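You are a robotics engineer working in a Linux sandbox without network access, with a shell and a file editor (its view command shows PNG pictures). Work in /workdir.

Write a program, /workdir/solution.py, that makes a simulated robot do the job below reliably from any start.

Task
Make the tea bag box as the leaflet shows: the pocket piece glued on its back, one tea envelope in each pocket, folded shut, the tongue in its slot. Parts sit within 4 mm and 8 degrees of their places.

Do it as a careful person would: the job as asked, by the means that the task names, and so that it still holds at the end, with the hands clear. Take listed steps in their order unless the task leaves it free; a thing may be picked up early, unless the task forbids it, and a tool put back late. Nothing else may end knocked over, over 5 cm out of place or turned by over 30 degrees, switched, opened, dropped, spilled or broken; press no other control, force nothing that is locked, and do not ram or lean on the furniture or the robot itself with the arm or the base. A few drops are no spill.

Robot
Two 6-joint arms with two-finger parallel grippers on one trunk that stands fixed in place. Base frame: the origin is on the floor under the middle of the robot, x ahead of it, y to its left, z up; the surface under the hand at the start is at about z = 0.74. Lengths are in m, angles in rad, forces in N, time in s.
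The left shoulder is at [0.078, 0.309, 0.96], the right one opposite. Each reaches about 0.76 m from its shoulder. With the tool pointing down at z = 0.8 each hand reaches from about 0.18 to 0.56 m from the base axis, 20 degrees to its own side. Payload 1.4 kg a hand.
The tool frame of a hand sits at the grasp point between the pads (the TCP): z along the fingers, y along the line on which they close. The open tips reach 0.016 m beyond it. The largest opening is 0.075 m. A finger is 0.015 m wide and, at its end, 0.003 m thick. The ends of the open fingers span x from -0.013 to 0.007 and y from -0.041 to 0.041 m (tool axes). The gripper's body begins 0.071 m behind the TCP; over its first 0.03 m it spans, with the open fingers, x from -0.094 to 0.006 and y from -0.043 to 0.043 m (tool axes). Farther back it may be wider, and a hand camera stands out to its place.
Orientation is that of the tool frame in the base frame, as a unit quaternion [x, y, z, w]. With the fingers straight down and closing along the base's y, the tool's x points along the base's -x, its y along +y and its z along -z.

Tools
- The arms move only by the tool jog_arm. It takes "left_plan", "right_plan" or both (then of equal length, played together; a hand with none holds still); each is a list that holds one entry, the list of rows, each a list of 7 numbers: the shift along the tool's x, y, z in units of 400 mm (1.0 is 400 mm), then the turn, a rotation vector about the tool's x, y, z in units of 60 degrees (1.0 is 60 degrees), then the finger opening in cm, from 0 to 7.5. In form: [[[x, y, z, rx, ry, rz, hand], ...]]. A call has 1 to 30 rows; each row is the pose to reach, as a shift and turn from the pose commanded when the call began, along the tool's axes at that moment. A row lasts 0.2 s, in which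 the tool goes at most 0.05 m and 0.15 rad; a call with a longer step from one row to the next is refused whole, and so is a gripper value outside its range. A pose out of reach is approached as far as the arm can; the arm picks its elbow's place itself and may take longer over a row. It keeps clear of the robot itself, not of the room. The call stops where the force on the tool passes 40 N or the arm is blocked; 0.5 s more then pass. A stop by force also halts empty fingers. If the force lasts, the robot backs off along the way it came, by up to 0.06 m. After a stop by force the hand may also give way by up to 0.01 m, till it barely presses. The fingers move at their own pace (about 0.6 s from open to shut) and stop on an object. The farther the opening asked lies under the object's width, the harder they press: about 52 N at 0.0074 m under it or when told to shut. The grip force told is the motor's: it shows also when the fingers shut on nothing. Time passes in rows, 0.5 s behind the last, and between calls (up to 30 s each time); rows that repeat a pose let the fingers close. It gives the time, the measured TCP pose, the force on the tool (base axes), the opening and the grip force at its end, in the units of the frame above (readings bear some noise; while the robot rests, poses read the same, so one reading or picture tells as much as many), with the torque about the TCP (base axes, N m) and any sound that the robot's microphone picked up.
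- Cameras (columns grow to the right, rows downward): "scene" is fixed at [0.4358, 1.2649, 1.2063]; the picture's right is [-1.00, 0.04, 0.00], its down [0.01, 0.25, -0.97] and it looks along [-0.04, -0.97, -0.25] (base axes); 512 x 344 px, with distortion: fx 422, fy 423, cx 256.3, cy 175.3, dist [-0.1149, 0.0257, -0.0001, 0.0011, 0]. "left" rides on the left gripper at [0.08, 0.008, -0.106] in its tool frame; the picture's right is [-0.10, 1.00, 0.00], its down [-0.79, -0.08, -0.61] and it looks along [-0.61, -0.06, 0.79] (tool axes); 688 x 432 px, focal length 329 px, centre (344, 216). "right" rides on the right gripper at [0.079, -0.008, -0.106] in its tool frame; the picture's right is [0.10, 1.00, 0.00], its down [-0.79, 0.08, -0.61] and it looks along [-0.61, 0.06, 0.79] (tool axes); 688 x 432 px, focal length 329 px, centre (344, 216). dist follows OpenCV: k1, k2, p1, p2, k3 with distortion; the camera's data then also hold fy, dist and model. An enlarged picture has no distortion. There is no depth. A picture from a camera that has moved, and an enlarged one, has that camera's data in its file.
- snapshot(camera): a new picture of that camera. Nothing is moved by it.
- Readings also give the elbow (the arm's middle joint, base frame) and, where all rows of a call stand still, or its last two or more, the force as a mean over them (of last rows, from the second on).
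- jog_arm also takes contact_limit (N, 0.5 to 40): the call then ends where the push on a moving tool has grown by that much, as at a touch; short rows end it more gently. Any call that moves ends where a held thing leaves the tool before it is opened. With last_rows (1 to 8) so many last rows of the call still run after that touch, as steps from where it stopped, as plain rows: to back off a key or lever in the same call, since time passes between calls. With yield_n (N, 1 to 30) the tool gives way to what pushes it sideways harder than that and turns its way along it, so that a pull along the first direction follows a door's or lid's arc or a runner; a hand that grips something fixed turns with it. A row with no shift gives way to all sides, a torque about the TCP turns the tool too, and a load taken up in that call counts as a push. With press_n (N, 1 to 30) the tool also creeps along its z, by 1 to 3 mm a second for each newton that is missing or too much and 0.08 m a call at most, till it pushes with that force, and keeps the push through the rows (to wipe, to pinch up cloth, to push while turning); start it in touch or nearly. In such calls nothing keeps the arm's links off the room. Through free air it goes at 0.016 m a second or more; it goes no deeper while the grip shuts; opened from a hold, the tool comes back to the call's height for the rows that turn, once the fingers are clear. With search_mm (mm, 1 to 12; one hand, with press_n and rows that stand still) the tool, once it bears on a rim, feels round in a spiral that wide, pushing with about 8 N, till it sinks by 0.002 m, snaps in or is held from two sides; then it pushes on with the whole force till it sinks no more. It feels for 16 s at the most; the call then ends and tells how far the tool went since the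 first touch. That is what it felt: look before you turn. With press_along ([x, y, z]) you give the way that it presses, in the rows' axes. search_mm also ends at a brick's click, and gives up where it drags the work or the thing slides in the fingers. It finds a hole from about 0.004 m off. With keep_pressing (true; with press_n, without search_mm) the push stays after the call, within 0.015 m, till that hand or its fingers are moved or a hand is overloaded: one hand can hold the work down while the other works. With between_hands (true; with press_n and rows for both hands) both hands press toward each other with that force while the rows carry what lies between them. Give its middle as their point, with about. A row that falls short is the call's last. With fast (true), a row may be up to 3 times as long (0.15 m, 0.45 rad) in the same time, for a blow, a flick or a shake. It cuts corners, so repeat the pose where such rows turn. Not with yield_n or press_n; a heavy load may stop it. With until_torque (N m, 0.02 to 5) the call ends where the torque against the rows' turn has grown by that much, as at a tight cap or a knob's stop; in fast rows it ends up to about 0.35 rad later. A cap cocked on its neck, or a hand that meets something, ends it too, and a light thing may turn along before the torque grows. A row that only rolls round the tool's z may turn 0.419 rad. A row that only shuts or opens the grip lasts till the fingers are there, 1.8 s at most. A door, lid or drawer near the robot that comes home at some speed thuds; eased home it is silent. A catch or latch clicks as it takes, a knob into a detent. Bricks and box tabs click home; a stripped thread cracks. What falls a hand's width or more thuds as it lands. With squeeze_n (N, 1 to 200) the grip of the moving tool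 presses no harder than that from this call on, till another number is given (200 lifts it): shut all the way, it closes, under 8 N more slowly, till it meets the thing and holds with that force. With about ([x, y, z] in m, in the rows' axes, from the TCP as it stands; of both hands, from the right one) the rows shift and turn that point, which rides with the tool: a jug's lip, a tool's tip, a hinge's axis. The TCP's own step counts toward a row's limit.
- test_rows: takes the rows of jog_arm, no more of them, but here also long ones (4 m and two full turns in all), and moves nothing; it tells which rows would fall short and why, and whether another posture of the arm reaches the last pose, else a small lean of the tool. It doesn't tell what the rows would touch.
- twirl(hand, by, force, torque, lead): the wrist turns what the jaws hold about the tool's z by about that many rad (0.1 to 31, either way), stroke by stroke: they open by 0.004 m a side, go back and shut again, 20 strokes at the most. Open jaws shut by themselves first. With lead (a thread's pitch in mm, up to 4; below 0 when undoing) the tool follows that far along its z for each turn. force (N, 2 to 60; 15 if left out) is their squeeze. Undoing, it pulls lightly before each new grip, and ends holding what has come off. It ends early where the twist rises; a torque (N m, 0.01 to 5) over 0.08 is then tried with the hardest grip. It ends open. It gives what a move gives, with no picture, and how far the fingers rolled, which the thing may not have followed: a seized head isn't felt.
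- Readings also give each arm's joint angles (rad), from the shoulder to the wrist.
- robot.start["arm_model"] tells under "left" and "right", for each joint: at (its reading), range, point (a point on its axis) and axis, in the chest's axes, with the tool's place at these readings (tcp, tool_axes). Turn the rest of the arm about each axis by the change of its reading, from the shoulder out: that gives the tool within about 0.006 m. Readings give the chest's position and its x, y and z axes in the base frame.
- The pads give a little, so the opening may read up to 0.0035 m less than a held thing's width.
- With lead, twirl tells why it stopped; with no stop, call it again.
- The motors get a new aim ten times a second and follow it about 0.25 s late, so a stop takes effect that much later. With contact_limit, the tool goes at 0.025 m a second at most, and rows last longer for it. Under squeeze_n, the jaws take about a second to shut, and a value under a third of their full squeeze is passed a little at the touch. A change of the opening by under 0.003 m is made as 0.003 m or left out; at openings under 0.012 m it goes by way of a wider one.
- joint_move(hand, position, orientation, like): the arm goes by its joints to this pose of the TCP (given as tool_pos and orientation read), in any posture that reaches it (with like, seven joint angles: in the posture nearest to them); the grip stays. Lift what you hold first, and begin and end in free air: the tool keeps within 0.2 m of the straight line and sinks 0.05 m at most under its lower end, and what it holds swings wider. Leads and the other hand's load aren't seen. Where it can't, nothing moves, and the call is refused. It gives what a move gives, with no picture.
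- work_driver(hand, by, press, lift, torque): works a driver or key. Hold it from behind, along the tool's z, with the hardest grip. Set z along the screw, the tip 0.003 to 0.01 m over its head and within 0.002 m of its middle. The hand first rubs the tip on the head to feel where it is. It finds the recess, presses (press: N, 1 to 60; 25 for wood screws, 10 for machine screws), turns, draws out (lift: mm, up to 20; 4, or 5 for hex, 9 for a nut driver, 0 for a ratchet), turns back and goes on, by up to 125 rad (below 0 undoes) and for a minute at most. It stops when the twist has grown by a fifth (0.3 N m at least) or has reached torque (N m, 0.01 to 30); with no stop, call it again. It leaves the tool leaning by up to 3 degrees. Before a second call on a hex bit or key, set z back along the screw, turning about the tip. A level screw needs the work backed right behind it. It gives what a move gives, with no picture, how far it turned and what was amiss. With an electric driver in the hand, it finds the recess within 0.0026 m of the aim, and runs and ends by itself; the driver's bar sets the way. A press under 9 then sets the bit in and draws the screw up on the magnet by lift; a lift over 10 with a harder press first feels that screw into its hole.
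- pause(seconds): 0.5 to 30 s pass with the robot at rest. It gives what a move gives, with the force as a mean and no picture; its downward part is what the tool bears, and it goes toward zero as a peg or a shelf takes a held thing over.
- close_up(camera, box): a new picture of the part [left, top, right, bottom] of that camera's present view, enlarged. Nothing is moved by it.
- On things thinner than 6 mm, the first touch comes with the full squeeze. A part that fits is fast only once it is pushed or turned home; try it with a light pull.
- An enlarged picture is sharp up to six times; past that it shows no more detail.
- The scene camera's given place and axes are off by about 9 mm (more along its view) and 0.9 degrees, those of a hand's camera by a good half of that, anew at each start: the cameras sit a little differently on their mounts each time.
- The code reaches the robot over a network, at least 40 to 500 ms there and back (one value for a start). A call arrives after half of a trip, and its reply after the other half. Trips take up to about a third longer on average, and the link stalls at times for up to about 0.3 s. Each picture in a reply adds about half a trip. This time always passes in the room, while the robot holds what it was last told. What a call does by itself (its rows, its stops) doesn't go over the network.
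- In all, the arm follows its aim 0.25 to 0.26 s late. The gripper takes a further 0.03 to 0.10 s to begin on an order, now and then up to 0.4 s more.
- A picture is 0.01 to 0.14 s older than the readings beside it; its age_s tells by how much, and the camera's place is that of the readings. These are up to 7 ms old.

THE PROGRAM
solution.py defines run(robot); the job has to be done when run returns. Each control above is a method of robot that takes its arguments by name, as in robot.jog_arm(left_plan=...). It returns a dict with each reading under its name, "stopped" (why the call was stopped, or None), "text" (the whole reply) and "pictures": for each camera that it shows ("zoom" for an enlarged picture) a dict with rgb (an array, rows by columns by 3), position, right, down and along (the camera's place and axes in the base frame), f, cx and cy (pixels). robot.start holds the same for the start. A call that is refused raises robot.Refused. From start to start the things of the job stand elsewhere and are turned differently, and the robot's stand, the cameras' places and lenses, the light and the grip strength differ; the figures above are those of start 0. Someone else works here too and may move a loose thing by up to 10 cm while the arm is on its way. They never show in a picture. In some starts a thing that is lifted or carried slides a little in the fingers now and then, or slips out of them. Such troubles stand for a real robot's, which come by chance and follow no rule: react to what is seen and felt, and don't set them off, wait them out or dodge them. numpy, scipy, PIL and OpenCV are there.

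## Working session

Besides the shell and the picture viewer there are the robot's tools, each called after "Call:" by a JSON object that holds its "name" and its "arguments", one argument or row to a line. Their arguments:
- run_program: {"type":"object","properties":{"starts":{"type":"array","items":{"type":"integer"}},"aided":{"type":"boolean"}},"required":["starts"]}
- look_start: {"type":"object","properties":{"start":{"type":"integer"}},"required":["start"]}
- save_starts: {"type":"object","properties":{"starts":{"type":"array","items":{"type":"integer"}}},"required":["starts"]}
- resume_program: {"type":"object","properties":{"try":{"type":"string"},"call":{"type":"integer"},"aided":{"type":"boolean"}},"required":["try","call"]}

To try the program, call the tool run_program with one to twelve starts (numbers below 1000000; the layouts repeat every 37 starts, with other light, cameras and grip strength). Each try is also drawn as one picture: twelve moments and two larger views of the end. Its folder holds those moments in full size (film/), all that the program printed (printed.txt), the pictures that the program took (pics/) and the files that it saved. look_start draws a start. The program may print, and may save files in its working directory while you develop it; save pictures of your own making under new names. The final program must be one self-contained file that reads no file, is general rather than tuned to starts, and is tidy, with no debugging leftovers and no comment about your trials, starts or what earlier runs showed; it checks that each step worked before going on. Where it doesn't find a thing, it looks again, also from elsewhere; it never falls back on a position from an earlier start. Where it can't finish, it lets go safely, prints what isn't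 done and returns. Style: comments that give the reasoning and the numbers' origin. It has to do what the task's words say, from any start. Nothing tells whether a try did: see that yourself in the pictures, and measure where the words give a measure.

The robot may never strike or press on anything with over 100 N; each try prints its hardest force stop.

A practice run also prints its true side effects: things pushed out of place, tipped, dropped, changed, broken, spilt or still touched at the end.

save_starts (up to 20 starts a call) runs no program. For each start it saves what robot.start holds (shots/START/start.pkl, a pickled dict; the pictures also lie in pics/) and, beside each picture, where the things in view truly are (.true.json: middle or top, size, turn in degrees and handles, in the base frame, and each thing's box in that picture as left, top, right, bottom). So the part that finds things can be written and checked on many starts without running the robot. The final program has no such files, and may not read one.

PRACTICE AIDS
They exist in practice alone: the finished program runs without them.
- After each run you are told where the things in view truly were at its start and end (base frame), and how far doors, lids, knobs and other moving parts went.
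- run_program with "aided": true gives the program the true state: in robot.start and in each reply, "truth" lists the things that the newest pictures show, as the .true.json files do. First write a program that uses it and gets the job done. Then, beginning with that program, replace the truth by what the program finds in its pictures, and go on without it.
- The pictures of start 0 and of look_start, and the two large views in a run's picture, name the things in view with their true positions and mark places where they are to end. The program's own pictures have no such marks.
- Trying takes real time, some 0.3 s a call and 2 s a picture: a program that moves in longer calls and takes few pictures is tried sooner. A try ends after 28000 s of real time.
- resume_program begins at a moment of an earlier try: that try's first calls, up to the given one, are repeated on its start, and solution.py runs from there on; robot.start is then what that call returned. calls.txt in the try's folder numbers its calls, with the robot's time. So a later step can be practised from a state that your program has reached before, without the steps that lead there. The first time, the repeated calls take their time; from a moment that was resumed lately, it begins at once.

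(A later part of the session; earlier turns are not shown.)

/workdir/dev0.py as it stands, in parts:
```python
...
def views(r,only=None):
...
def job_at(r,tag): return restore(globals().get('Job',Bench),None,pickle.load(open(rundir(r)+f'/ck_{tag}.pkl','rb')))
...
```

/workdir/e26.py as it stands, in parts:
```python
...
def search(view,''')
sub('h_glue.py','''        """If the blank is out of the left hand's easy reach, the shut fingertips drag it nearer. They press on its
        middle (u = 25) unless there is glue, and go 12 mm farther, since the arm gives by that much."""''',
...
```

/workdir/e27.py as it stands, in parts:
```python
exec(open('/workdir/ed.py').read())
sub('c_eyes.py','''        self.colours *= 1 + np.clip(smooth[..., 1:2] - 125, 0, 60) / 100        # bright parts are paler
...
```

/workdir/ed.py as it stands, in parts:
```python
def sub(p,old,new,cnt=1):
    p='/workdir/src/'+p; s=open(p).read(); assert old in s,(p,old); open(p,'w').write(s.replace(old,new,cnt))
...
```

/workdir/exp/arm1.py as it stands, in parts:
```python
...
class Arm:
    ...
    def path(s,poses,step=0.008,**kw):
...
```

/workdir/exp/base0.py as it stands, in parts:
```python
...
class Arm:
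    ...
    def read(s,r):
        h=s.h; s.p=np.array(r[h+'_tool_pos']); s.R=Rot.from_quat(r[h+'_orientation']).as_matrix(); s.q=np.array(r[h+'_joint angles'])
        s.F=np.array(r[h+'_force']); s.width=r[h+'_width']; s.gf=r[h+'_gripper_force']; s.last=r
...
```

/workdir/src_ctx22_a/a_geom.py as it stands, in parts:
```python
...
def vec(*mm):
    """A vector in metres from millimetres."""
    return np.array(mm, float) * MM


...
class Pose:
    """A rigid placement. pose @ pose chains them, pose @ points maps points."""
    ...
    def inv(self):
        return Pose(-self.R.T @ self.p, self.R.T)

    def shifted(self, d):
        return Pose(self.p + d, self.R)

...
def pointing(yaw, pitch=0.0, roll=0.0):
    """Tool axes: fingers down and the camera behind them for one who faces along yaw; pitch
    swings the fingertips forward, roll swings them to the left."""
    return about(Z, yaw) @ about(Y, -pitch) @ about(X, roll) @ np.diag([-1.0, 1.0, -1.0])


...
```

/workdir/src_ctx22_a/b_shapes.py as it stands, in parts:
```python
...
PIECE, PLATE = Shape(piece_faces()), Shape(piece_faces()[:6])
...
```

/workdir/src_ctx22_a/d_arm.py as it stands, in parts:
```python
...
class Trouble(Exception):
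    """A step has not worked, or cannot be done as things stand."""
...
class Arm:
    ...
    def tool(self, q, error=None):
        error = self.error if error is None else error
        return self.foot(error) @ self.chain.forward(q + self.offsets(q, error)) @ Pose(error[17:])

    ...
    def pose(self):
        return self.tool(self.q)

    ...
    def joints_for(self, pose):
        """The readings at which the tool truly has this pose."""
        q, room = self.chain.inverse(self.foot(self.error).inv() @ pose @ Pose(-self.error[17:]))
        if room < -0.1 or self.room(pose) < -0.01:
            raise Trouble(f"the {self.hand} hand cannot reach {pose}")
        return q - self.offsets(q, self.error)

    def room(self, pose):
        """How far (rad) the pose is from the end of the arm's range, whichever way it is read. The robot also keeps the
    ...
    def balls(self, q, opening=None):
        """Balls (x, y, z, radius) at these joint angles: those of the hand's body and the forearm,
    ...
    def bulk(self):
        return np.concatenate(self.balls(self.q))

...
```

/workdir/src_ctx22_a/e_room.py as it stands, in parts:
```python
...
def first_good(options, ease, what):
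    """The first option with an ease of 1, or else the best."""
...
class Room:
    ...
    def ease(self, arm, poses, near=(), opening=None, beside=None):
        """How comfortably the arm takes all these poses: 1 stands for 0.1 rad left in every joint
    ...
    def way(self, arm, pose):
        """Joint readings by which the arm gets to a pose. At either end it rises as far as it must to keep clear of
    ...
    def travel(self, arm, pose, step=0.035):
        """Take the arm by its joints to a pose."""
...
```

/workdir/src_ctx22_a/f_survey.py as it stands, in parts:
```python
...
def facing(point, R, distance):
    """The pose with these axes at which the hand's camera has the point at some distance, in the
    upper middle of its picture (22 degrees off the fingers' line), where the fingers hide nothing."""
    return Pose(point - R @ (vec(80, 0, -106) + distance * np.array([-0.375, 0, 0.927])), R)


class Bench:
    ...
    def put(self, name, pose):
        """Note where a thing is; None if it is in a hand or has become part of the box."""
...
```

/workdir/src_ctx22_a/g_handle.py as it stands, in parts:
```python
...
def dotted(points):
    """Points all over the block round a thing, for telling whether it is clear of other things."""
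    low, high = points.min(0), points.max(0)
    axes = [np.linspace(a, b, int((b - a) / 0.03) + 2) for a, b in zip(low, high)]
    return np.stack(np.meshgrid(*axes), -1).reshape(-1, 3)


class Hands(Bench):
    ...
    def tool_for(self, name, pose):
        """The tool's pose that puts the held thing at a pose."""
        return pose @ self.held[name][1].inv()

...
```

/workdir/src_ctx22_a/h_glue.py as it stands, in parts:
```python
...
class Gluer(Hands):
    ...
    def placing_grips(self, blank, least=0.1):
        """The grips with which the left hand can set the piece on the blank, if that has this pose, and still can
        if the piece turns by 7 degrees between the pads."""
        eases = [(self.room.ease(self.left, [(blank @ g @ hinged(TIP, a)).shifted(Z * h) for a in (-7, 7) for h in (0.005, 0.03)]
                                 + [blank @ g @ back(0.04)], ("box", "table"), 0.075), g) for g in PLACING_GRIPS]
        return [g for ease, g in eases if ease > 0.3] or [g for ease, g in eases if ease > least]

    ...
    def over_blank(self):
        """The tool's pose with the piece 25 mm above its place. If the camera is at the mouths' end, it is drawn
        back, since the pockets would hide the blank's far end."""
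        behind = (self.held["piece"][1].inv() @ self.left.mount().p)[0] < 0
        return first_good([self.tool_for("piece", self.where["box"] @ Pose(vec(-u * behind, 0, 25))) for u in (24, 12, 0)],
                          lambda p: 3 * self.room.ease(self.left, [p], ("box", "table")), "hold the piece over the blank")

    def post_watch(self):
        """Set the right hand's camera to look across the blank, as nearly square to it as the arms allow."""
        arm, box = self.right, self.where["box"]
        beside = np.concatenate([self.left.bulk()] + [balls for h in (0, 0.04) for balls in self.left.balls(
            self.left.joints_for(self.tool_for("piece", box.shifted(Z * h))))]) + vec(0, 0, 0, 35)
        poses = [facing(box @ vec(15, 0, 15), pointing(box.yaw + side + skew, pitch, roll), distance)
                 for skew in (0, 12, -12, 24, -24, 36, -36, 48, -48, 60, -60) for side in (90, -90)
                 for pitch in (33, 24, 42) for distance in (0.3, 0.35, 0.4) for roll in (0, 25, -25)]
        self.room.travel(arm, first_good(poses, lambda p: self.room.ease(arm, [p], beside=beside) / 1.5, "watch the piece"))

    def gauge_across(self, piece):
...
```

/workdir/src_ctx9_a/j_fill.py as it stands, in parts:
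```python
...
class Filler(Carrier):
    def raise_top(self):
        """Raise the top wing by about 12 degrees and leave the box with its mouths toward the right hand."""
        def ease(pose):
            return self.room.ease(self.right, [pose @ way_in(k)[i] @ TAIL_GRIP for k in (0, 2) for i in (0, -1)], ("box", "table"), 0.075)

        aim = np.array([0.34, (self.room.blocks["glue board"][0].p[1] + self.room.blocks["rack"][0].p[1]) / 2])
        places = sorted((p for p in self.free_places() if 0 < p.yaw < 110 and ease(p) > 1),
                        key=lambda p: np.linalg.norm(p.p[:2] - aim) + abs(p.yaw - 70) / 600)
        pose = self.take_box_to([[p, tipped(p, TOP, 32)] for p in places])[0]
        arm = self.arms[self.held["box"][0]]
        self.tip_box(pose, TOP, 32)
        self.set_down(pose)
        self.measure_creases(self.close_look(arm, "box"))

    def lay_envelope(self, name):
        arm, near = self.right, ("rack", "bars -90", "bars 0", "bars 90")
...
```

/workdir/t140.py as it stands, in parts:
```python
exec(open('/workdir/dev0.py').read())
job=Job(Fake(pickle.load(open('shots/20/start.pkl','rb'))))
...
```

View /tmp/m.png

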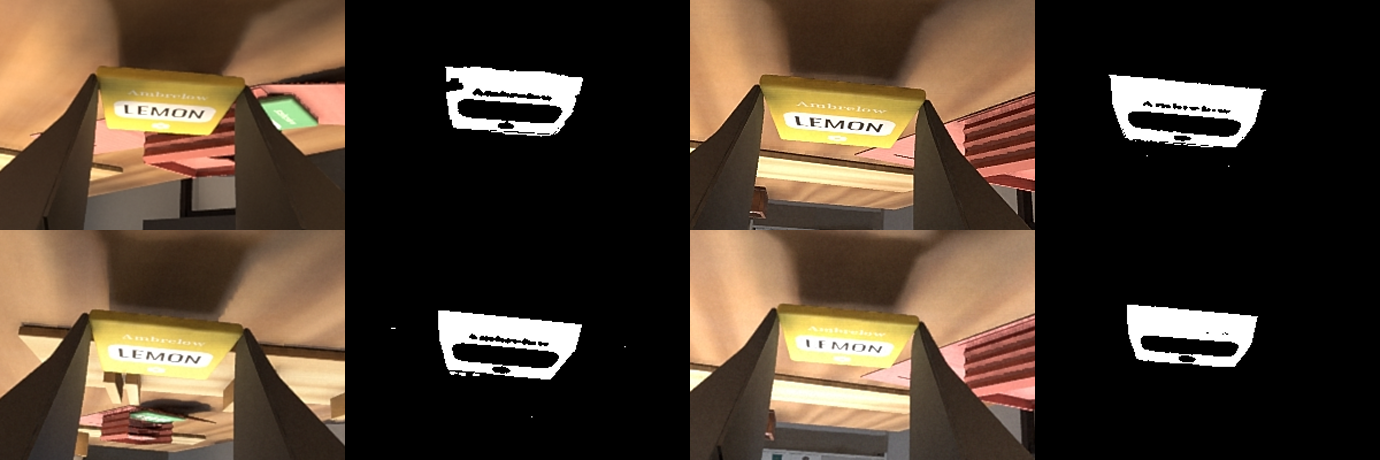

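```bash
cd /workdir && ./o 132_start23 200 | awk '{n=substr($1,2)+0} n>=262 && n<=336' | cut -c1-200 | head -30; ./o 132_start28 220 | awk '{n=substr($1,2)+0} n>=290 && n<=312' | head; cat src/d_arm.py | sed -n 1,135p
```

```text
#274 t362   shut on piece 72 0.0718 0.0 [ 0.9 -0.9 -0.4]
#275 t363   shut on piece 68.75 0.0692 0.0 [-0.8 0.2 0.6]
#277 t366   shut on piece 66.15 0.068 8.6 [ 0.3 1.4 -0.1]
#281 t370   held piece 0.9126 ([-7.  -0.4 25.2] mm, [179.    0.  -18.1] deg) [-2.28 -0.37 1.36] [-0.16 -0.45 0.15]
#282 t370   gauge [0.92 0.78] [-0.26 0.07 0.46] [-0.2 -0.17 -0.07]
#286 t375 TROUBLE set the pocket piece on the back no clear way for the right hand box=[366.  22. 741.]/-159.0/0 piece=[365.  23. 787.]/-159.0/0 envelope=[ 414. -233.  782.]/-94.0/90 envelope=[ 235. -
#298 t397   lay ([442.7 136.7 740. ] mm, [  -0.    -0.  -165.3] deg) 5
#322 t427   shut on piece 72 0.0718 0.0 [-2.4 1.4 0.7]
#323 t428   shut on piece 68.75 0.0692 0.6 [-0.4 0. 1.1]
#325 t430   shut on piece 66.0643 0.068 5.3 [ 2.1 -1.2 2.2]
#330 t436   held piece 0.7923 ([-3.7 -0.2 25.8] mm, [178.7   0.1 -18.9] deg) [ 0.51 -0.21 0.84] [-0.28 -0.16 0.11]
#331 t436   gauge [0.8 0.75] [-0.12 -0.02 0.29] [-0.06 -0.23 -0.17]
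#334 t441 TROUBLE set the pocket piece on the back no clear way for the right hand box=[366.  22. 741.]/-159.0/0 piece=[370.  25. 784.]/-158.0/1 envelope=[ 414. -233.  782.]/-94.0/90 envelope=[ 235. -
#291 t453   shut on piece 64.9929 0.0671 6.5 [ 0.2 -0.5 0.2]
#295 t458   held piece 0.7198 ([-6.6 -0.3 27.2] mm, [178.6  -0.3 -19.3] deg) [-0.66 -0.3 2.15] [-0.59 0.33 -0.6 ]
#296 t458   gauge [0.74 0.77] [-0.1 0.17 0.2 ] [-0.62 -0.04 -0.2 ]
#301 t472    !! ["right hand out of reach, approached as far as the arm can: row 20 (row 20: the arm would meet the robot's body; short by 0.006 m and 0.017 rad)"]
#302 t473    !! ["right hand out of reach, approached as far as the arm can: row 1 (row 1: the arm would meet the robot's body; short by 0.016 m and 0.0 rad)"]
#302 t473 TROUBLE set the pocket piece on the back the right hand was stopped on its way box=[354.  57. 741.]/149.0/0 piece=[355.  60. 786.]/149.0/1 envelope=[ 423. -162.  782.]/-74.0/90 envelope=[ 250. -211.  782.]/-74.


# ------------------------------------------------------------------------------------------------
# The arms. The readings come from the motors, so the true pose is modelled: an offset in each joint,
# a shift and tilt of the arm's foot, a shift and turn of the camera on its mount, a shift of the hand.
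# Bench.calibrate finds these numbers; all poses outside this class are true poses.
# ------------------------------------------------------------------------------------------------
class Trouble(Exception):
    """A step has not worked, or cannot be done as things stand."""


ERROR_SPREAD = np.r_[0.01, [0.04] * 5, [0.008] * 3, [0.015] * 2, [0.005] * 3, [0.008] * 3, 0.0015, 0.0015, 0.004]
# The joints give under the hand's weight, by so many rad for each metre of its lever (measured).
GIVE = np.array([0, 0.017, 0.014, 0.08, 0.09, 0])
FRICTION = 2.5      # N; in free air the upward force reads up to so much, from the joints' friction
# Balls (x, y, z, radius in mm, tool frame) that cover the hand's body, its motor and its camera.
HAND_BALLS = np.array([(x, y, -82, 27) for x in (-70, -44, -16) for y in (-26, 26)]
                      + [(-44, 0, z, 36) for z in (-115, -145, -175)]
                      + [(80, 0, -106, 25), (50, 0, -116, 14), (20, 0, -124, 14)]) * MM

FINGER_BALLS = np.array([(x, 0.8 * r, z, r) for x, z, r in (
    (-3, 11, 4), (-3, -5, 8), (-22, -8, 8), (-5, -30, 12), (-42, -30, 12), (-5, -50, 14), (-75, -52, 14))]) * MM


class Arm:
    clicks = 0          # how many have been heard
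    refused = False     # whether the robot cut the last move short to keep clear of itself

    def __init__(self, robot, hand):
        self.robot, self.hand, self.chain = robot, hand, Chain(robot.start, hand)
        self.error = np.zeros(len(ERROR_SPREAD))
        self.note(robot.start)
        picture = robot.start["pictures"][hand]
        axes = Rotation.from_matrix(np.transpose([picture["right"], picture["down"], picture["along"]])).as_matrix()
        self.given_mount = self.chain.forward(self.q).inv() @ Pose(picture["position"], axes)
        self.command = self.q           # the joint angles of the pose last commanded
        self.trim = np.zeros(6)         # what has to be commanded on top to arrive, in the joints
        self.goal = self.pose
        self.opening = 7.5 if self.width > 0.07 else 100 * self.width       # as commanded, cm
        self.load = np.zeros((0, 3))    # points of the held thing, in the tool's frame

    def note(self, reply):
        read = Pose(reply[self.hand + "_tool_pos"], Rotation.from_quat(reply[self.hand + "_orientation"]).as_matrix())
        self.q = self.chain.inverse(read)[0]
        self.width, self.squeeze = reply[self.hand + "_width"], reply[self.hand + "_gripper_force"]
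        self.force, self.time = np.array(reply[self.hand + "_force"]), reply["time"]

    def offsets(self, q, error):
        """True minus read joint angles."""
        tool, points, axes = self.chain.forward(q, True)
        lever = tool @ vec(-35, 0, -95) - points
        return error[:6] + GIVE * (lever[:, 0] * axes[:, 1] - lever[:, 1] * axes[:, 0])

    def foot(self, error):
        R = turn(np.r_[error[9:11], 0])
        return Pose(self.chain.base - R @ self.chain.base + error[6:9], R)

    def tool(self, q, error=None):
        error = self.error if error is None else error
        return self.foot(error) @ self.chain.forward(q + self.offsets(q, error)) @ Pose(error[17:])

    def mount(self, error=None):
        return self.given_mount.nudged((self.error if error is None else error)[11:17])

    def camera(self, q, error=None):
        return self.tool(q, error) @ self.mount(error)

    @property
    def pose(self):
        return self.tool(self.q)

    @property
    def gripping(self):
        return self.squeeze > 1.5 and self.width > 0.002

    def joints_for(self, pose):
        """The readings at which the tool truly has this pose."""
        q, room = self.chain.inverse(self.foot(self.error).inv() @ pose @ Pose(-self.error[17:]))
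        if room < -0.1 or self.room(pose) < -0.01:
            raise Trouble(f"the {self.hand} hand cannot reach {pose}")
        return q - self.offsets(q, self.error)

    def room(self, pose):
        """How far (rad) the pose is from the end of the arm's range, whichever way it is read. The robot also keeps the
        camera 94 mm from the arm's first axis, or less above the shoulder (measured): 5 mm of that count as 0.1 rad."""
        q, room = self.chain.inverse(self.foot(self.error).inv() @ pose @ Pose(-self.error[17:]))
        spare = np.linalg.norm((pose @ self.given_mount.p - self.chain.base)[:2]) - 0.094
        if spare < 0.05 and room > -0.1:
            camera = self.chain.forward(q - self.offsets(q, self.error)) @ self.given_mount.p
            spare = np.linalg.norm((camera - self.chain.base)[:2]) - 0.094 + 0.4 * max(0, camera[2] - self.chain.shoulder[1])
        q = q - self.error[:6]
        return min(room, np.min(q - self.chain.limits[:, 0]), np.min(self.chain.limits[:, 1] - q), 20 * spare)

    def balls(self, q, opening=None):
        """Balls (x, y, z, radius) at these joint angles: those of the hand's body and the forearm,
        and those of the fingers and their load."""
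        tool, points, _ = self.chain.forward(q + self.error[:6], True)
        tool, points = self.foot(self.error) @ tool @ Pose(self.error[17:]), self.foot(self.error) @ points
        half = (self.width if opening is None else opening) / 2
        fingers = np.r_[FINGER_BALLS + (0, half, 0, 0), (FINGER_BALLS + (0, half, 0, 0)) * (1, -1, 1, 1),
                        np.c_[self.load, np.zeros(len(self.load))]]
        links = [(*points[4], 0.042), (*points[3], 0.045)] + [
            (*(points[3] + (points[2] - points[3]) * s), 0.036) for s in (0.25, 0.5, 0.75, 1)]
        return np.r_[np.c_[tool @ HAND_BALLS[:, :3], HAND_BALLS[:, 3]], links], np.c_[tool @ fingers[:, :3], fingers[:, 3]]

    def bulk(self):
        return np.concatenate(self.balls(self.q))

    def play(self, path, **options):
        """Command these joint angles, one a row. False if the call was stopped or fell short."""
        for first in range(0, len(path), 30):
            origin, part = self.chain.forward(self.command).inv(), path[first:first + 30]
            steps = [origin @ self.chain.forward(q) for q in part]
            rows = [[*map(float, step.p / 0.4), *map(float, rotvec(step.R) / np.radians(60)), float(self.opening)]
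                    for step in steps]
            reply = self.robot.jog_arm(**{self.hand + "_plan": [rows]}, **options)
            self.note(reply)
            self.clicks += "heard: click" in reply["text"]
            self.refused = "out of reach" in reply["text"]
            if reply["stopped"] or self.refused:
                self.command, self.goal = self.q, self.pose
                return False
            self.command = part[-1]
        return True

    def through(self, joints, step=0.03, **options):
        """Pass through these joint readings, in rows of at most step and 0.12 rad (the limit is 0.15)."""
        path, low, high = [self.command], self.chain.limits[:, 0] + 0.005, self.chain.limits[:, 1] - 0.005
        for q in joints:
            a, b = path[-1], np.clip(q + self.trim, low, high)
            poses = [self.chain.forward(a + (b - a) * s) for s in np.linspace(0, 1, 6)]
            moves = np.array([n.minus(p) for p, n in zip(poses, poses[1:])]) * 5
            rows = int(max(np.linalg.norm(moves[:, :3], axis=1).max() / step,
                           np.linalg.norm(moves[:, 3:], axis=1).max() / 0.12)) + 1
            path += [a + (b - a) * (i + 1) / rows for i in range(rows)]
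```

```bash
cd /workdir && sed -n 135,160p src/d_arm.py; grep -n "def park" -A14 src/f_survey.py; cat > t1.py <<'E'
exec(open('/workdir/dev0.py').read())
import time
for run,calls in(('132_start23',range(283,287)),('132_start28',range(297,301))):
    job=job_at(run,'s3'); V=views(run,list(calls)); v=V[max(V)]
    print(run,max(V),v.arm.hand)
    vars(job.left).update({k:x for k,x in vars(v.arm).items() if k not in('robot',)})
    job.held['piece']=('left',job.left.pose.inv()@job.where['box']@Pose(vec(0,0,25)))
    job.put('piece',None)
    arm,box=job.right,job.where['box']; self=job
    print('box',box,'right at',arm.pose,np.round(arm.q,2),'left',job.left.pose)
    beside = np.concatenate([self.left.bulk()] + [balls for h in (0, 0.04) for balls in self.left.balls(
            self.left.joints_for(self.tool_for("piece", box.shifted(Z * h))))]) + vec(0, 0, 0, 35)
    n=0
    for skew in (0, 12, -12, 24, -24, 36, -36, 48, -48, 60, -60):
      for side in (90, -90):
        for pitch in (33, 24, 42):
          for distance in (0.3, 0.35, 0.4):
            for roll in (0, 25, -25):
              p=facing(box @ vec(15, 0, 15), pointing(box.yaw + side + skew, pitch, roll), distance)
              e=self.room.ease(arm,[p],beside=beside)/1.5
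              if e>0.8 and n<12:
                n+=1; t=time.process_time()
                try:
                    w=self.room.way(arm,p); qs=[arm.q]+w
                    rm=min(arm.room(arm.tool(a+(b-a)*s)) for a,b in zip(qs,qs[1:]) for s in np.linspace(0,1,15)); r=f'ok {len(w)} room {rm:.2f}'
                except Trouble as x: r=str(x)
                print(skew,side,pitch,distance,roll,round(e,2),p.p.round(3),np.round(arm.joints_for(p),2),r,round(time.process_time()-t,2))
E
python3 t1.py
```

```text
            path += [a + (b - a) * (i + 1) / rows for i in range(rows)]
        self.goal = self.tool(joints[-1])
        return self.play(path[1:], **options)

    def go(self, *poses, step=0.02, **options):
        """Straight lines from the last goal through these poses. False if the call was stopped."""
        joints, at = [], self.goal
        for pose in poses:
            d = pose.minus(at)
            count = int(max(np.linalg.norm(d[:3]) / step, np.linalg.norm(d[3:]) / 0.1) * 1.05) + 1
            joints += [self.joints_for(at.nudged(d * (i + 1) / count)) for i in range(count)]
            at = pose
        done = self.through(joints, step * 1.5, **options)
        if done:
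            self.goal = poses[-1]
        return done

    def settle(self, within=0.0005, tries=5):
        """The joints' friction leaves the tool off its goal: add what is missing to the command."""
        goal = self.goal
        for _ in range(tries):
            miss = goal.minus(self.pose)
            if np.linalg.norm(miss[:3]) < within and np.linalg.norm(miss[3:]) < within * 20:
                break
            self.trim = np.clip(self.trim + 0.8 * (self.joints_for(goal) - self.q), -0.025, 0.025)
            if not self.go(goal):
86:    def park(self, arm):
87-        """Up and to the arm's own side, with the fingers down."""
88-        self.room.travel(arm, Pose((0.26, np.sign(arm.chain.base[1]) * 0.39, 0.98), pointing(0, 10)))
89-
90-    def plausible(self, name, p):
91-        """Whether a thing can be at p. At first the glue board is on the blank's left and the rack on
92-        its right; later nothing is behind the leaflet's foot, whose drawings would pass for parts."""
93-        if name in ("bottle", "hole") and "holder" in self.room.blocks:
94-            return np.linalg.norm((p - self.room.blocks["holder"][0].p)[:2]) < 0.13
95-        if "far side" in self.room.blocks:
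96-            return 0.15 < p[0] < self.room.blocks["far side"][0].p[0] - self.room.blocks["far side"][1][0] - 0.04 and abs(p[1]) < 0.6
97-        if name == "box" or "box" not in self.where:
98-            return name == "box" and 0.2 < p[0] < 0.65 and abs(p[1]) < 0.28
99-        dx, dy = (p - self.where["box"].p)[:2]
100-        if name == "bottle":
132_start23 286 left
box ([365.9  26.  741.3] mm, [ -0.   -0.  111.6] deg) right at ([ 257.2 -390.8  978.7] mm, [  0.8 170.2  -0.3] deg) [-0.37 -0.16  1.96  1.24  1.54 -0.36] left ([361.1  37.2 791.1] mm, [ 96.2 140.8  -9.8] deg)
0 -90 33 0.35 0 1.09 [ 0.21 -0.02  0.91] [ 1.16 -0.01  2.15  0.63  1.97  0.71] no clear way for the right hand 3.31
0 -90 33 0.35 25 1.68 [ 0.25 -0.1   0.89] [ 0.56 -0.25  2.52  0.29  1.25  0.16] ok 1 room 0.30 0.05
0 -90 33 0.4 0 2.25 [ 0.17 -0.04  0.94] [ 1.27 -0.14  2.14  0.81  2.01  0.82] ok 2 room 0.30 0.73
0 -90 33 0.4 25 1.86 [ 0.23 -0.13  0.92] [ 0.49 -0.48  2.55  0.52  1.21  0.1 ] ok 1 room 0.28 0.07
0 -90 24 0.4 25 2.18 [ 0.25 -0.12  0.95] [ 0.46 -0.24  2.24  0.74  1.18  0.09] ok 1 room 0.30 0.07
0 -90 42 0.4 0 1.29 [ 0.15 -0.04  0.91] [ 1.45 -0.21  2.37  0.62  2.2   0.95] ok 1 room 0.30 0.06
12 -90 33 0.35 0 1.45 [ 0.23 -0.05  0.91] [ 1.03 -0.13  2.27  0.52  1.81  0.38] ok 3 room 0.29 3.25
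12 -90 33 0.35 25 1.83 [ 0.29 -0.12  0.89] [ 0.39 -0.07  2.35  0.43  1.05 -0.19] ok 1 room 0.30 0.05
12 -90 33 0.4 0 2.84 [ 0.19 -0.07  0.94] [ 1.1  -0.31  2.29  0.7   1.85  0.45] ok 1 room 0.30 0.06
12 -90 33 0.4 25 3.02 [ 0.26 -0.16  0.92] [ 0.27 -0.24  2.37  0.65  1.   -0.32] ok 1 room 0.30 0.06
12 -90 33 0.4 -25 1.21 [0.14 0.03 0.92] [1.52 0.4  1.63 1.22 2.27 1.09] ok 2 room 0.30 3.29
12 -90 24 0.4 0 0.87 [ 0.22 -0.06  0.97] [ 1.   -0.09  1.96  0.94  1.74  0.38] ok 3 room 0.29 0.54
132_start28 300 left
box ([344.3  55.9 741.4] mm, [ 0.2  0.2 58.9] deg) right at ([ 256.1 -389.5  981.3] mm, [  0.6 170.5  -0.3] deg) [-0.4  -0.21  1.99  1.14  1.49 -0.43] left ([350.9  67.2 791.1] mm, [151.6  85.3 -16.4] deg)
12 -90 33 0.4 25 1.2 [0.14 0.03 0.92] [ 1.55 -0.04  2.16  0.61  2.21  1.61] ok 3 room 0.32 1.48
12 -90 24 0.4 25 1.44 [0.16 0.02 0.95] [ 1.36 -0.14  2.13  0.63  1.99  1.47] ok 3 room 0.32 3.84
-12 90 24 0.4 -25 1.12 [ 0.39 -0.12  0.95] [ 0.37  0.11  1.88  0.82  1.01 -1.89] ok 1 room 0.17 0.06
24 -90 33 0.35 25 1.42 [ 0.19 -0.    0.89] [ 1.27 -0.17  2.43  0.21  1.98  1.09] ok 3 room 0.32 3.55
24 -90 33 0.4 25 1.22 [ 0.15 -0.02  0.92] [ 1.42 -0.3   2.4   0.43  2.07  1.24] ok 1 room 0.32 0.06
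24 -90 24 0.4 25 1.86 [ 0.18 -0.02  0.95] [ 1.19 -0.31  2.28  0.54  1.81  1.11] ok 2 room 0.32 0.18
24 -90 42 0.4 0 1.3 [0.12 0.1  0.91] [1.62 0.6  1.36 1.25 2.29 1.76] no clear way for the right hand 3.78
-24 90 33 0.4 -25 2.3 [ 0.37 -0.15  0.92] [ 0.27  0.    2.13  0.63  0.9  -1.71] ok 1 room 0.32 0.06
-24 90 24 0.4 -25 1.87 [ 0.35 -0.13  0.95] [ 0.45 -0.11  2.11  0.65  1.11 -1.57] ok 1 room 0.32 0.05
-24 90 42 0.35 -25 1.96 [ 0.37 -0.12  0.87] [ 0.28  0.18  2.2   0.4   0.76 -1.64] ok 1 room 0.32 0.06
-24 90 42 0.4 -25 1.29 [ 0.38 -0.17  0.89] [ 0.12  0.17  2.11  0.65  0.72 -1.87] ok 1 room 0.19 0.06
36 -90 33 0.35 25 1.38 [ 0.21 -0.04  0.89] [ 1.06 -0.29  2.54  0.12  1.73  0.75] ok 3 room 0.32 3.52
```

```bash
cd /workdir && cat > e28.py <<'E'
exec(open('/workdir/ed.py').read())
sub('h_glue.py','''        self.room.travel(arm, first_good(poses, lambda p: self.room.ease(arm, [p], beside=beside) / 1.5, "watch the piece"))
''','''
        def ease(pose):
            """Swung inward by more than 1.1 rad, the arm has to pass close by the robot's body."""
            clear = self.room.ease(arm, [pose], beside=beside) / 1.5
            return min(clear, (1.8 - arm.joints_for(pose)[0]) / 0.7) if clear > 0 else clear

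        for _ in range(4):
            tried = first_good(poses, ease, "watch the piece")
            with contextlib.suppress(Trouble):
                return self.room.travel(arm, tried)
            poses = [pose for pose in poses if np.linalg.norm(pose.p - tried.p) > 0.06]
        raise Trouble("the right hand cannot get to where it sees the piece")
''')
E
python3 e28.py; cat > t1.py <<'E'
exec(open('/workdir/dev0.py').read())
import time
def note(*a): pass
runs=[os.path.basename(d) for d in sorted(glob.glob('/workdir/runs/1[0-3][0-9]_start*')) if os.path.exists(d+'/ck_s3.pkl')]
seen=set()
for run in runs[::-1]:
    s=int(run.split('start')[1])%37
    if s in seen: continue
    seen.add(s)
    try:
        job=self=job_at(run,'s3'); arm,box=job.right,job.where['box']
        g=job.placing_grips(box)[0]; job.held['piece']=('left',g.inv()); job.put('piece',None); job.left.load=g.inv()@dotted(PIECE.points)
        job.left.goal=job.over_blank(); job.left.q=job.left.joints_for(job.left.goal)
    except Exception as e: print(run,'skip',repr(e)); continue
    beside = np.concatenate([self.left.bulk()] + [balls for h in (0, 0.04) for balls in self.left.balls(
            self.left.joints_for(self.tool_for("piece", box.shifted(Z * h))))]) + vec(0, 0, 0, 35)
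    opts=[(skew,side,pitch,distance,roll) for skew in (0, 12, -12, 24, -24, 36, -36, 48, -48, 60, -60) for side in (90, -90)
                 for pitch in (33, 24, 42) for distance in (0.3, 0.35, 0.4) for roll in (0, 25, -25)]
    P=lambda o: facing(box @ vec(15, 0, 15), pointing(box.yaw + o[1] + o[0], o[2], o[4]), o[3])
    def e0(o): return self.room.ease(arm,[P(o)],beside=beside)/1.5
    def e1(o):
        c=e0(o); return min(c,(1.8-arm.joints_for(P(o))[0])/0.7) if c>0 else c
    a=first_good(opts,e0,''); b=first_good(opts,e1,'')
    print(run,a,round(arm.joints_for(P(a))[0],2),'' if a==b else ('->',b,round(arm.joints_for(P(b))[0],2)))
E
time python3 t1.py
```

```text
132_start66 (0, -90, 33, 0.35, 25) 0.65 
132_start62 (-12, 90, 24, 0.4, -25) 0.27 
132_start59 (0, 90, 33, 0.35, 0) 0.91 
132_start58 (0, -90, 33, 0.35, -25) 0.64 
132_start28 (12, -90, 33, 0.4, 25) 1.55 ('->', (-12, 90, 24, 0.4, -25), np.float64(0.37))
132_start27 (0, 90, 33, 0.35, 0) 1.22 ('->', (0, 90, 33, 0.35, 25), np.float64(0.59))
132_start26 (0, 90, 33, 0.35, 0) 0.54 
132_start24 (0, 90, 33, 0.4, -25) 0.26 
132_start23 (0, -90, 33, 0.35, 0) 1.16 ('->', (0, -90, 33, 0.35, 25), np.float64(0.56))
132_start20 (0, 90, 33, 0.35, -25) 0.49 
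132_start120 (-12, -90, 33, 0.35, -25) -0.17 
132_start116 (0, -90, 33, 0.35, -25) 0.28 
118_start93 (0, 90, 33, 0.35, -25) 0.78 
118_start92 (0, 90, 33, 0.35, -25) 0.55 
118_start91 (0, 90, 33, 0.35, 25) 0.69 
118_start90 (0, 90, 33, 0.35, 0) 0.26 
118_start89 (0, -90, 33, 0.35, 0) 0.5 
118_start87 (0, 90, 24, 0.4, -25) 0.28 
118_start84 (0, 90, 33, 0.35, 0) 0.41 
118_start73 (0, -90, 33, 0.35, 25) 0.45 
118_start72 (0, -90, 24, 0.4, 25) 1.49 ('->', (24, -90, 24, 0.4, 25), np.float64(0.99))
115_start88 (0, -90, 33, 0.35, 25) 0.29 
115_start86 (0, -90, 33, 0.35, 25) 1.28 ('->', (12, -90, 24, 0.4, 25), np.float64(1.01))
115_start85 (0, -90, 33, 0.35, 25) 0.93 
115_start82 (0, 90, 33, 0.35, 0) 0.86 
115_start74 (0, 90, 33, 0.35, 0) 0.45 
106_start81 (0, -90, 33, 0.4, 0) 0.09 
106_start80 (-12, -90, 33, 0.35, -25) 0.17 
106_start78 (0, 90, 33, 0.35, -25) 0.5 
106_start76 (-12, -90, 24, 0.4, -25) 0.22 
106_start75 (0, -90, 33, 0.35, 0) 0.75 
102_start40 (0, -90, 33, 0.35, 25) 0.48 
real	0m1.877s
user	0m2.013s
sys	0m0.052s
```

```bash
cd /workdir && ./o 132_start27 330 | awk '{n=substr($1,2)+0} n>=140 && n<=320' | grep -v -E "dab|drop|dots|home" | cut -c1-300 | head -24; sed -n 1,118p src/g_handle.py; sed -n 165,225p src/g_handle.py
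```

```text
#144 t210   shut on piece 72 0.0721 0.0 [-2.2 2. 0.3]
#146 t212   shut on piece 69.05 0.0683 2.5 [ 0.8 0. -0.3]
#148 t214   shut on piece 64.8929 0.0677 7.7 [ 1.1 -0.2 0. ]
#149 t216   lay ([268.8 -45.6 740. ] mm, [  -0.    -0.  -130.2] deg) 50
#153 t225   held piece 0.8741 ([-53.8  -0.5  33.8] mm, [125.4  -0.7 128.6] deg) [-2.31 -0.54 1.34] [ 0.15 2.59 -0.6 ]
#158 t234 DONE lay the pocket piece ready box=[348.  55. 741.]/22.0/0 piece=[273. -30. 758.]/-41.0/0 envelope=[ 425. -219.  782.]/-86.0/90 envelope=[ 245. -230.  782.]/-86.0/90 envelope=[ 335. -224.  782.]/-86.0/90 glue=[391. 278. 814.]/-84.0/0
#158 t234 == checkpoint s2
#176 t254   shut on bottle 24.1 0.0286 25.6 [-0.1 1. 0.4]
#183 t260   held bottle 0.5998 ([43.1 -0.  71.4] mm, [   0.7 -150.    -0.1] deg) [ 0.12 -0.03 1.47] [-0.28 -0.35 0.18]
#274 t349 DONE spread the glue box=[348.  55. 741.]/22.0/0 piece=[273. -30. 758.]/-41.0/0 envelope=[ 425. -219.  782.]/-86.0/90 envelope=[ 245. -230.  782.]/-86.0/90 envelope=[ 335. -224.  782.]/-86.0/90 glue=[390. 278. 814.]/-85.0/0
#274 t349 == checkpoint s3
#278 t356 TROUBLE set the pocket piece on the back the piece is not where it was box=[348.  55. 741.]/22.0/0 piece=[273. -30. 758.]/-41.0/0 envelope=[ 425. -219.  782.]/-86.0/90 envelope=[ 245. -230.  782.]/-86.0/90 envelope=[ 335. -224.  782.]/-86.0/90 front=0.0 bottom=0.0 top=0.0 flap=0.0 tongue=0
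#315 t412 TROUBLE set the pocket piece on the back no room to take the piece box=[348.  55. 741.]/22.0/0 piece=[273. -30. 758.]/-41.0/0 envelope=[ 425. -219.  782.]/-86.0/90 envelope=[ 245. -230.  782.]/-86.0/90 envelope=[ 335. -224.  782.]/-86.0/90 glue=[390. 278. 814.]/-85.0/0 tongue=0.0 flap=0.0 


# ------------------------------------------------------------------------------------------------
# Taking, carrying and laying down. A grip is the tool's pose in the thing's frame.
# ------------------------------------------------------------------------------------------------
# For each thing: its parts with their colours, the limit on the squeeze (N; light, since card buckles), its width and
# the opening that is asked first (mm). The limit is passed at a quick touch, by enough to dent or crack the pockets:
# so for them the first opening is still clear of the pleats.
HANDLING = {"piece": ([(PIECE, "card")], 7, 68.9, 72), "box": ([(BOX, "card")], 7, 68.9, 72),
            "bottle": ([(BOTTLE, "pale"), (NOZZLE, "green"), (BAND, "green")], 28, 30, 24.1),
            **{colour: ([(ENVELOPE, colour)], 5, 56.4, 54.2) for colour in ORDER}}
SUPPORTS = ("glue board", "holder", "rack", "bars -90", "bars 0", "bars 90")        # what things stand on or in


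def grip_at(part, point, yaw, pitch):
    """The pose with these angles at which a part of the tool (TOE, say) is at a point."""
    R = pointing(yaw, pitch)
    return Pose(point - R @ part, R)


def back(distance):
    return Pose(Z * -distance)


def hinged(point, degrees):
    """A turn about the y axis through a point; positive takes what lies beyond it in +x down."""
    R = about(Y, degrees)
    return Pose(point - R @ point, R)


def dotted(points):
    """Points all over the block round a thing, for telling whether it is clear of other things."""
    low, high = points.min(0), points.max(0)
    axes = [np.linspace(a, b, int((b - a) / 0.03) + 2) for a, b in zip(low, high)]
    return np.stack(np.meshgrid(*axes), -1).reshape(-1, 3)


class Hands(Bench):
    def __init__(self, robot):
        super().__init__(robot)
        self.held = {}      # the name of each thing in a hand: (the hand, its pose in the tool's frame)
        self.pictured = {}  # and the picture in which that was measured
        self.taken_from = None      # where the last of them lay

    def clear_of(self, points, without):
        """How far points are from all other things, and from the table's near and right-hand edges."""
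        inside = points[:, :2] - (self.edge, self.room.blocks["rack"][0].p[1] - 0.3)
        return min(inside.min(), self.room.gap(np.c_[points, np.zeros(len(points))], ("table", *without)))

    def grip_ease(self, arm, name, pose, grip):
        tool, near = pose @ grip, () if pose.R[2, 2] > 0.7 and name != "bottle" else SUPPORTS
        return self.room.ease(arm, [tool, tool @ back(0.06), tool.shifted(Z * 0.04)], (name, "table", *near), 0.075)

    def approach(self, arm, name, grips, gap):
        """Bring the open hand up to a thing, looking on the way, since it may have been moved. The hand
        stops short by gap of the first of the grips that is within easy reach. Returns that grip."""
        arm.opening = 7.5
        for _ in range(4):
            grip = first_good(grips, lambda g: self.grip_ease(arm, name, self.where[name], g), f"take the {name}")
            self.room.travel(arm, self.where[name] @ grip @ back(0.06))
            if self.sight(self.look(arm), name) < 0.01:
                break
        else:
            raise Trouble(f"the {name} does not keep its place")
        for _ in range(4):
            arm.creep(self.where[name] @ grip @ back(gap), step=0.02)
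            arm.settle()
            if self.sight(self.look(arm), name) > 0.015:
                raise Trouble(f"the {name} has been moved")
            miss = arm.pose.inv() @ self.where[name] @ grip @ back(gap)
            if abs(miss.p[1]) < 0.001 and np.linalg.norm(miss.p) < 0.003:
                break
        return grip

    def lies_flat(self, name):
        return self.where[name].R[2, 2] > 0.7

    def take(self, arm, name, grips):
        """Take a thing by one of these grips and lift it clear."""
        if name in ORDER and self.lies_flat(name):
            # It is only 5 mm thick, so the open fingers feel for the table on either side of it.
            grip = self.approach(arm, name, grips, 0.02)
            arm.creep((self.where[name] @ grip).shifted(Z * 0.004), step=0.008)
            arm.settle()
            if not arm.press(2, 0.012):
                raise Trouble("the fingers have not met the table")
            note("  table at", (arm.pose @ TOE)[2] / MM, arm.force)  # DEV
            arm.go(arm.goal.shifted(Z * -0.001))
        else:
            grip = self.approach(arm, name, grips, 0.035)
            arm.creep(self.where[name] @ grip, step=0.011)
        self.close_on(arm, name)
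        arm.go(arm.goal.shifted(Z * 0.03), step=0.009)

    def close_on(self, arm, name):
        """The fingers go on in steps of 3 mm, the least that they make: so they meet the thing slowly, and the limit
        on the squeeze holds. Their aim lies 1 mm under the opening for each 7 N. Card may have given by up to 5 mm."""
        _, squeeze, width, asked = HANDLING[name]
        for _ in range(6):
            arm.fingers(asked / 10, squeeze_n=squeeze)
            note("  shut on", name, asked, arm.width, arm.squeeze, arm.force)  # DEV
            if arm.squeeze > 0.65 * squeeze or arm.width / MM < width - 6:
                break
            asked = arm.width / MM - arm.squeeze / 7 - 3.05
        if not arm.gripping or not -6 < arm.width / MM - width < 3:
            raise Trouble(f"the fingers have missed the {name}")
        held, self.taken_from = arm.pose.inv() @ self.where[name], self.where[name]
        self.held[name] = (arm.hand, held.shifted(-Y * held.p[1]))      # the fingers have centred it
        self.put(name, None)
        self.pictured.pop(name, None)
        arm.load = held @ dotted(self.whole(name))

    def marks(self, name):
        return [(shape, BOX.folded(self.angles) if shape is BOX else shape.points, colour) for shape, colour in HANDLING[name][0]]

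    def whole(self, name):
        return np.concatenate([points for _, points, _ in self.marks(name)])

                arm.go(away, step=0.012)
                break

    def lay_down(self, name, aim, taker, next_grips, any_grips):
        """Lay a held thing on its back, on a free spot near aim where the taker can take it again by one of
        next_grips, or else by one of any_grips. If it was taken upright, the wrist can seldom turn the whole
        right angle, so the thing is set aslant on its lower edge and pressed flat, turning between the pads."""
        hand, held = self.held[name]
        arm, points = self.arms[hand], self.whole(name)
        edge, footprint = np.array([points[:, 0].max(), 0, points[:, 2].min()]), dotted(points)
        pads = TIP - Z * 0.009

        def way(flat, tilt):
            """The tool keeps its angle while the pads go down in an arc; they stop above the table."""
            start = self.tool_for(name, flat @ hinged(edge, tilt))
            arc = [start.shifted(self.tool_for(name, flat @ hinged(edge, t)) @ pads - start @ pads)
                   for t in np.linspace(tilt, 0, 4)]
            return [p.shifted(Z * max(0, TABLE + 0.002 - (p @ np.array([TOE, HEEL]))[:, 2].min())) for p in arc]

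        def ease(option):
            flat, tilt, clear = option
            poses = way(flat, tilt)
            least = min(clear / 0.012, self.room.ease(
                arm, [poses[-1], poses[0], poses[0].shifted(Z * 0.03), poses[-1] @ back(0.05)], ("table",), 0.075))
            return least if least < 0.15 else max(worth * min(1, least, max(self.grip_ease(taker, name, flat, grip) for grip in grips))
                                                  for worth, grips in ((1, next_grips), (0.3, any_grips)))

        spots = [Pose((x, y, TABLE - edge[2]), about(Z, yaw)) for x, y, yaw in
                 np.random.default_rng(0).uniform((0.22, aim[1] - 0.35, -180), (0.5, aim[1] + 0.3, 180), (7000, 3))]
        spots = [(p, self.clear_of(p @ footprint, ())) for p in spots]
        options = sorted(((p, tilt, clear) for p, clear in spots if clear > 0.005 for tilt in (5, 10, 25, 40, 50, 58, 66)),
                         key=lambda o: np.linalg.norm(o[0].p[:2] - aim) + 0.003 * o[1])
        load, arm.load = arm.load, np.zeros((0, 3))
        try:
            flat, tilt, _ = first_good(options, ease, f"lay the {name} down")
        finally:
            arm.load = load
        note("  lay", flat, tilt)  # DEV
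        self.room.travel(arm, way(flat, tilt)[0].shifted(Z * 0.03))
        self.check_held(name)
        arm.go(*way(flat, tilt), step=0.006)
        self.let_go(name, flat)
        self.sight(self.look(arm), name)

    def lay_ready(self, name, aim, taker, next_grips, standing_grips, lying_grips):
        """See to it that a thing lies where the taker can take it by one of next_grips."""
        def ease(arm, grips):
            return max(self.grip_ease(arm, name, self.where[name], grip) for grip in grips)

        for least in (0.3, 0.15):
            if name not in self.held:
                if self.lies_flat(name) and ease(taker, next_grips) > least:
                    return
                grips = lying_grips if self.lies_flat(name) else standing_grips
                arm = taker if ease(taker, grips) > 0.15 else self.room.other(taker)
                self.park(self.room.other(arm))
                self.take(arm, name, grips)
            arm = self.arms[self.held[name][0]]
            self.lay_down(name, aim, taker, next_grips, lying_grips)
            if arm is not taker:
                self.park(arm)
```

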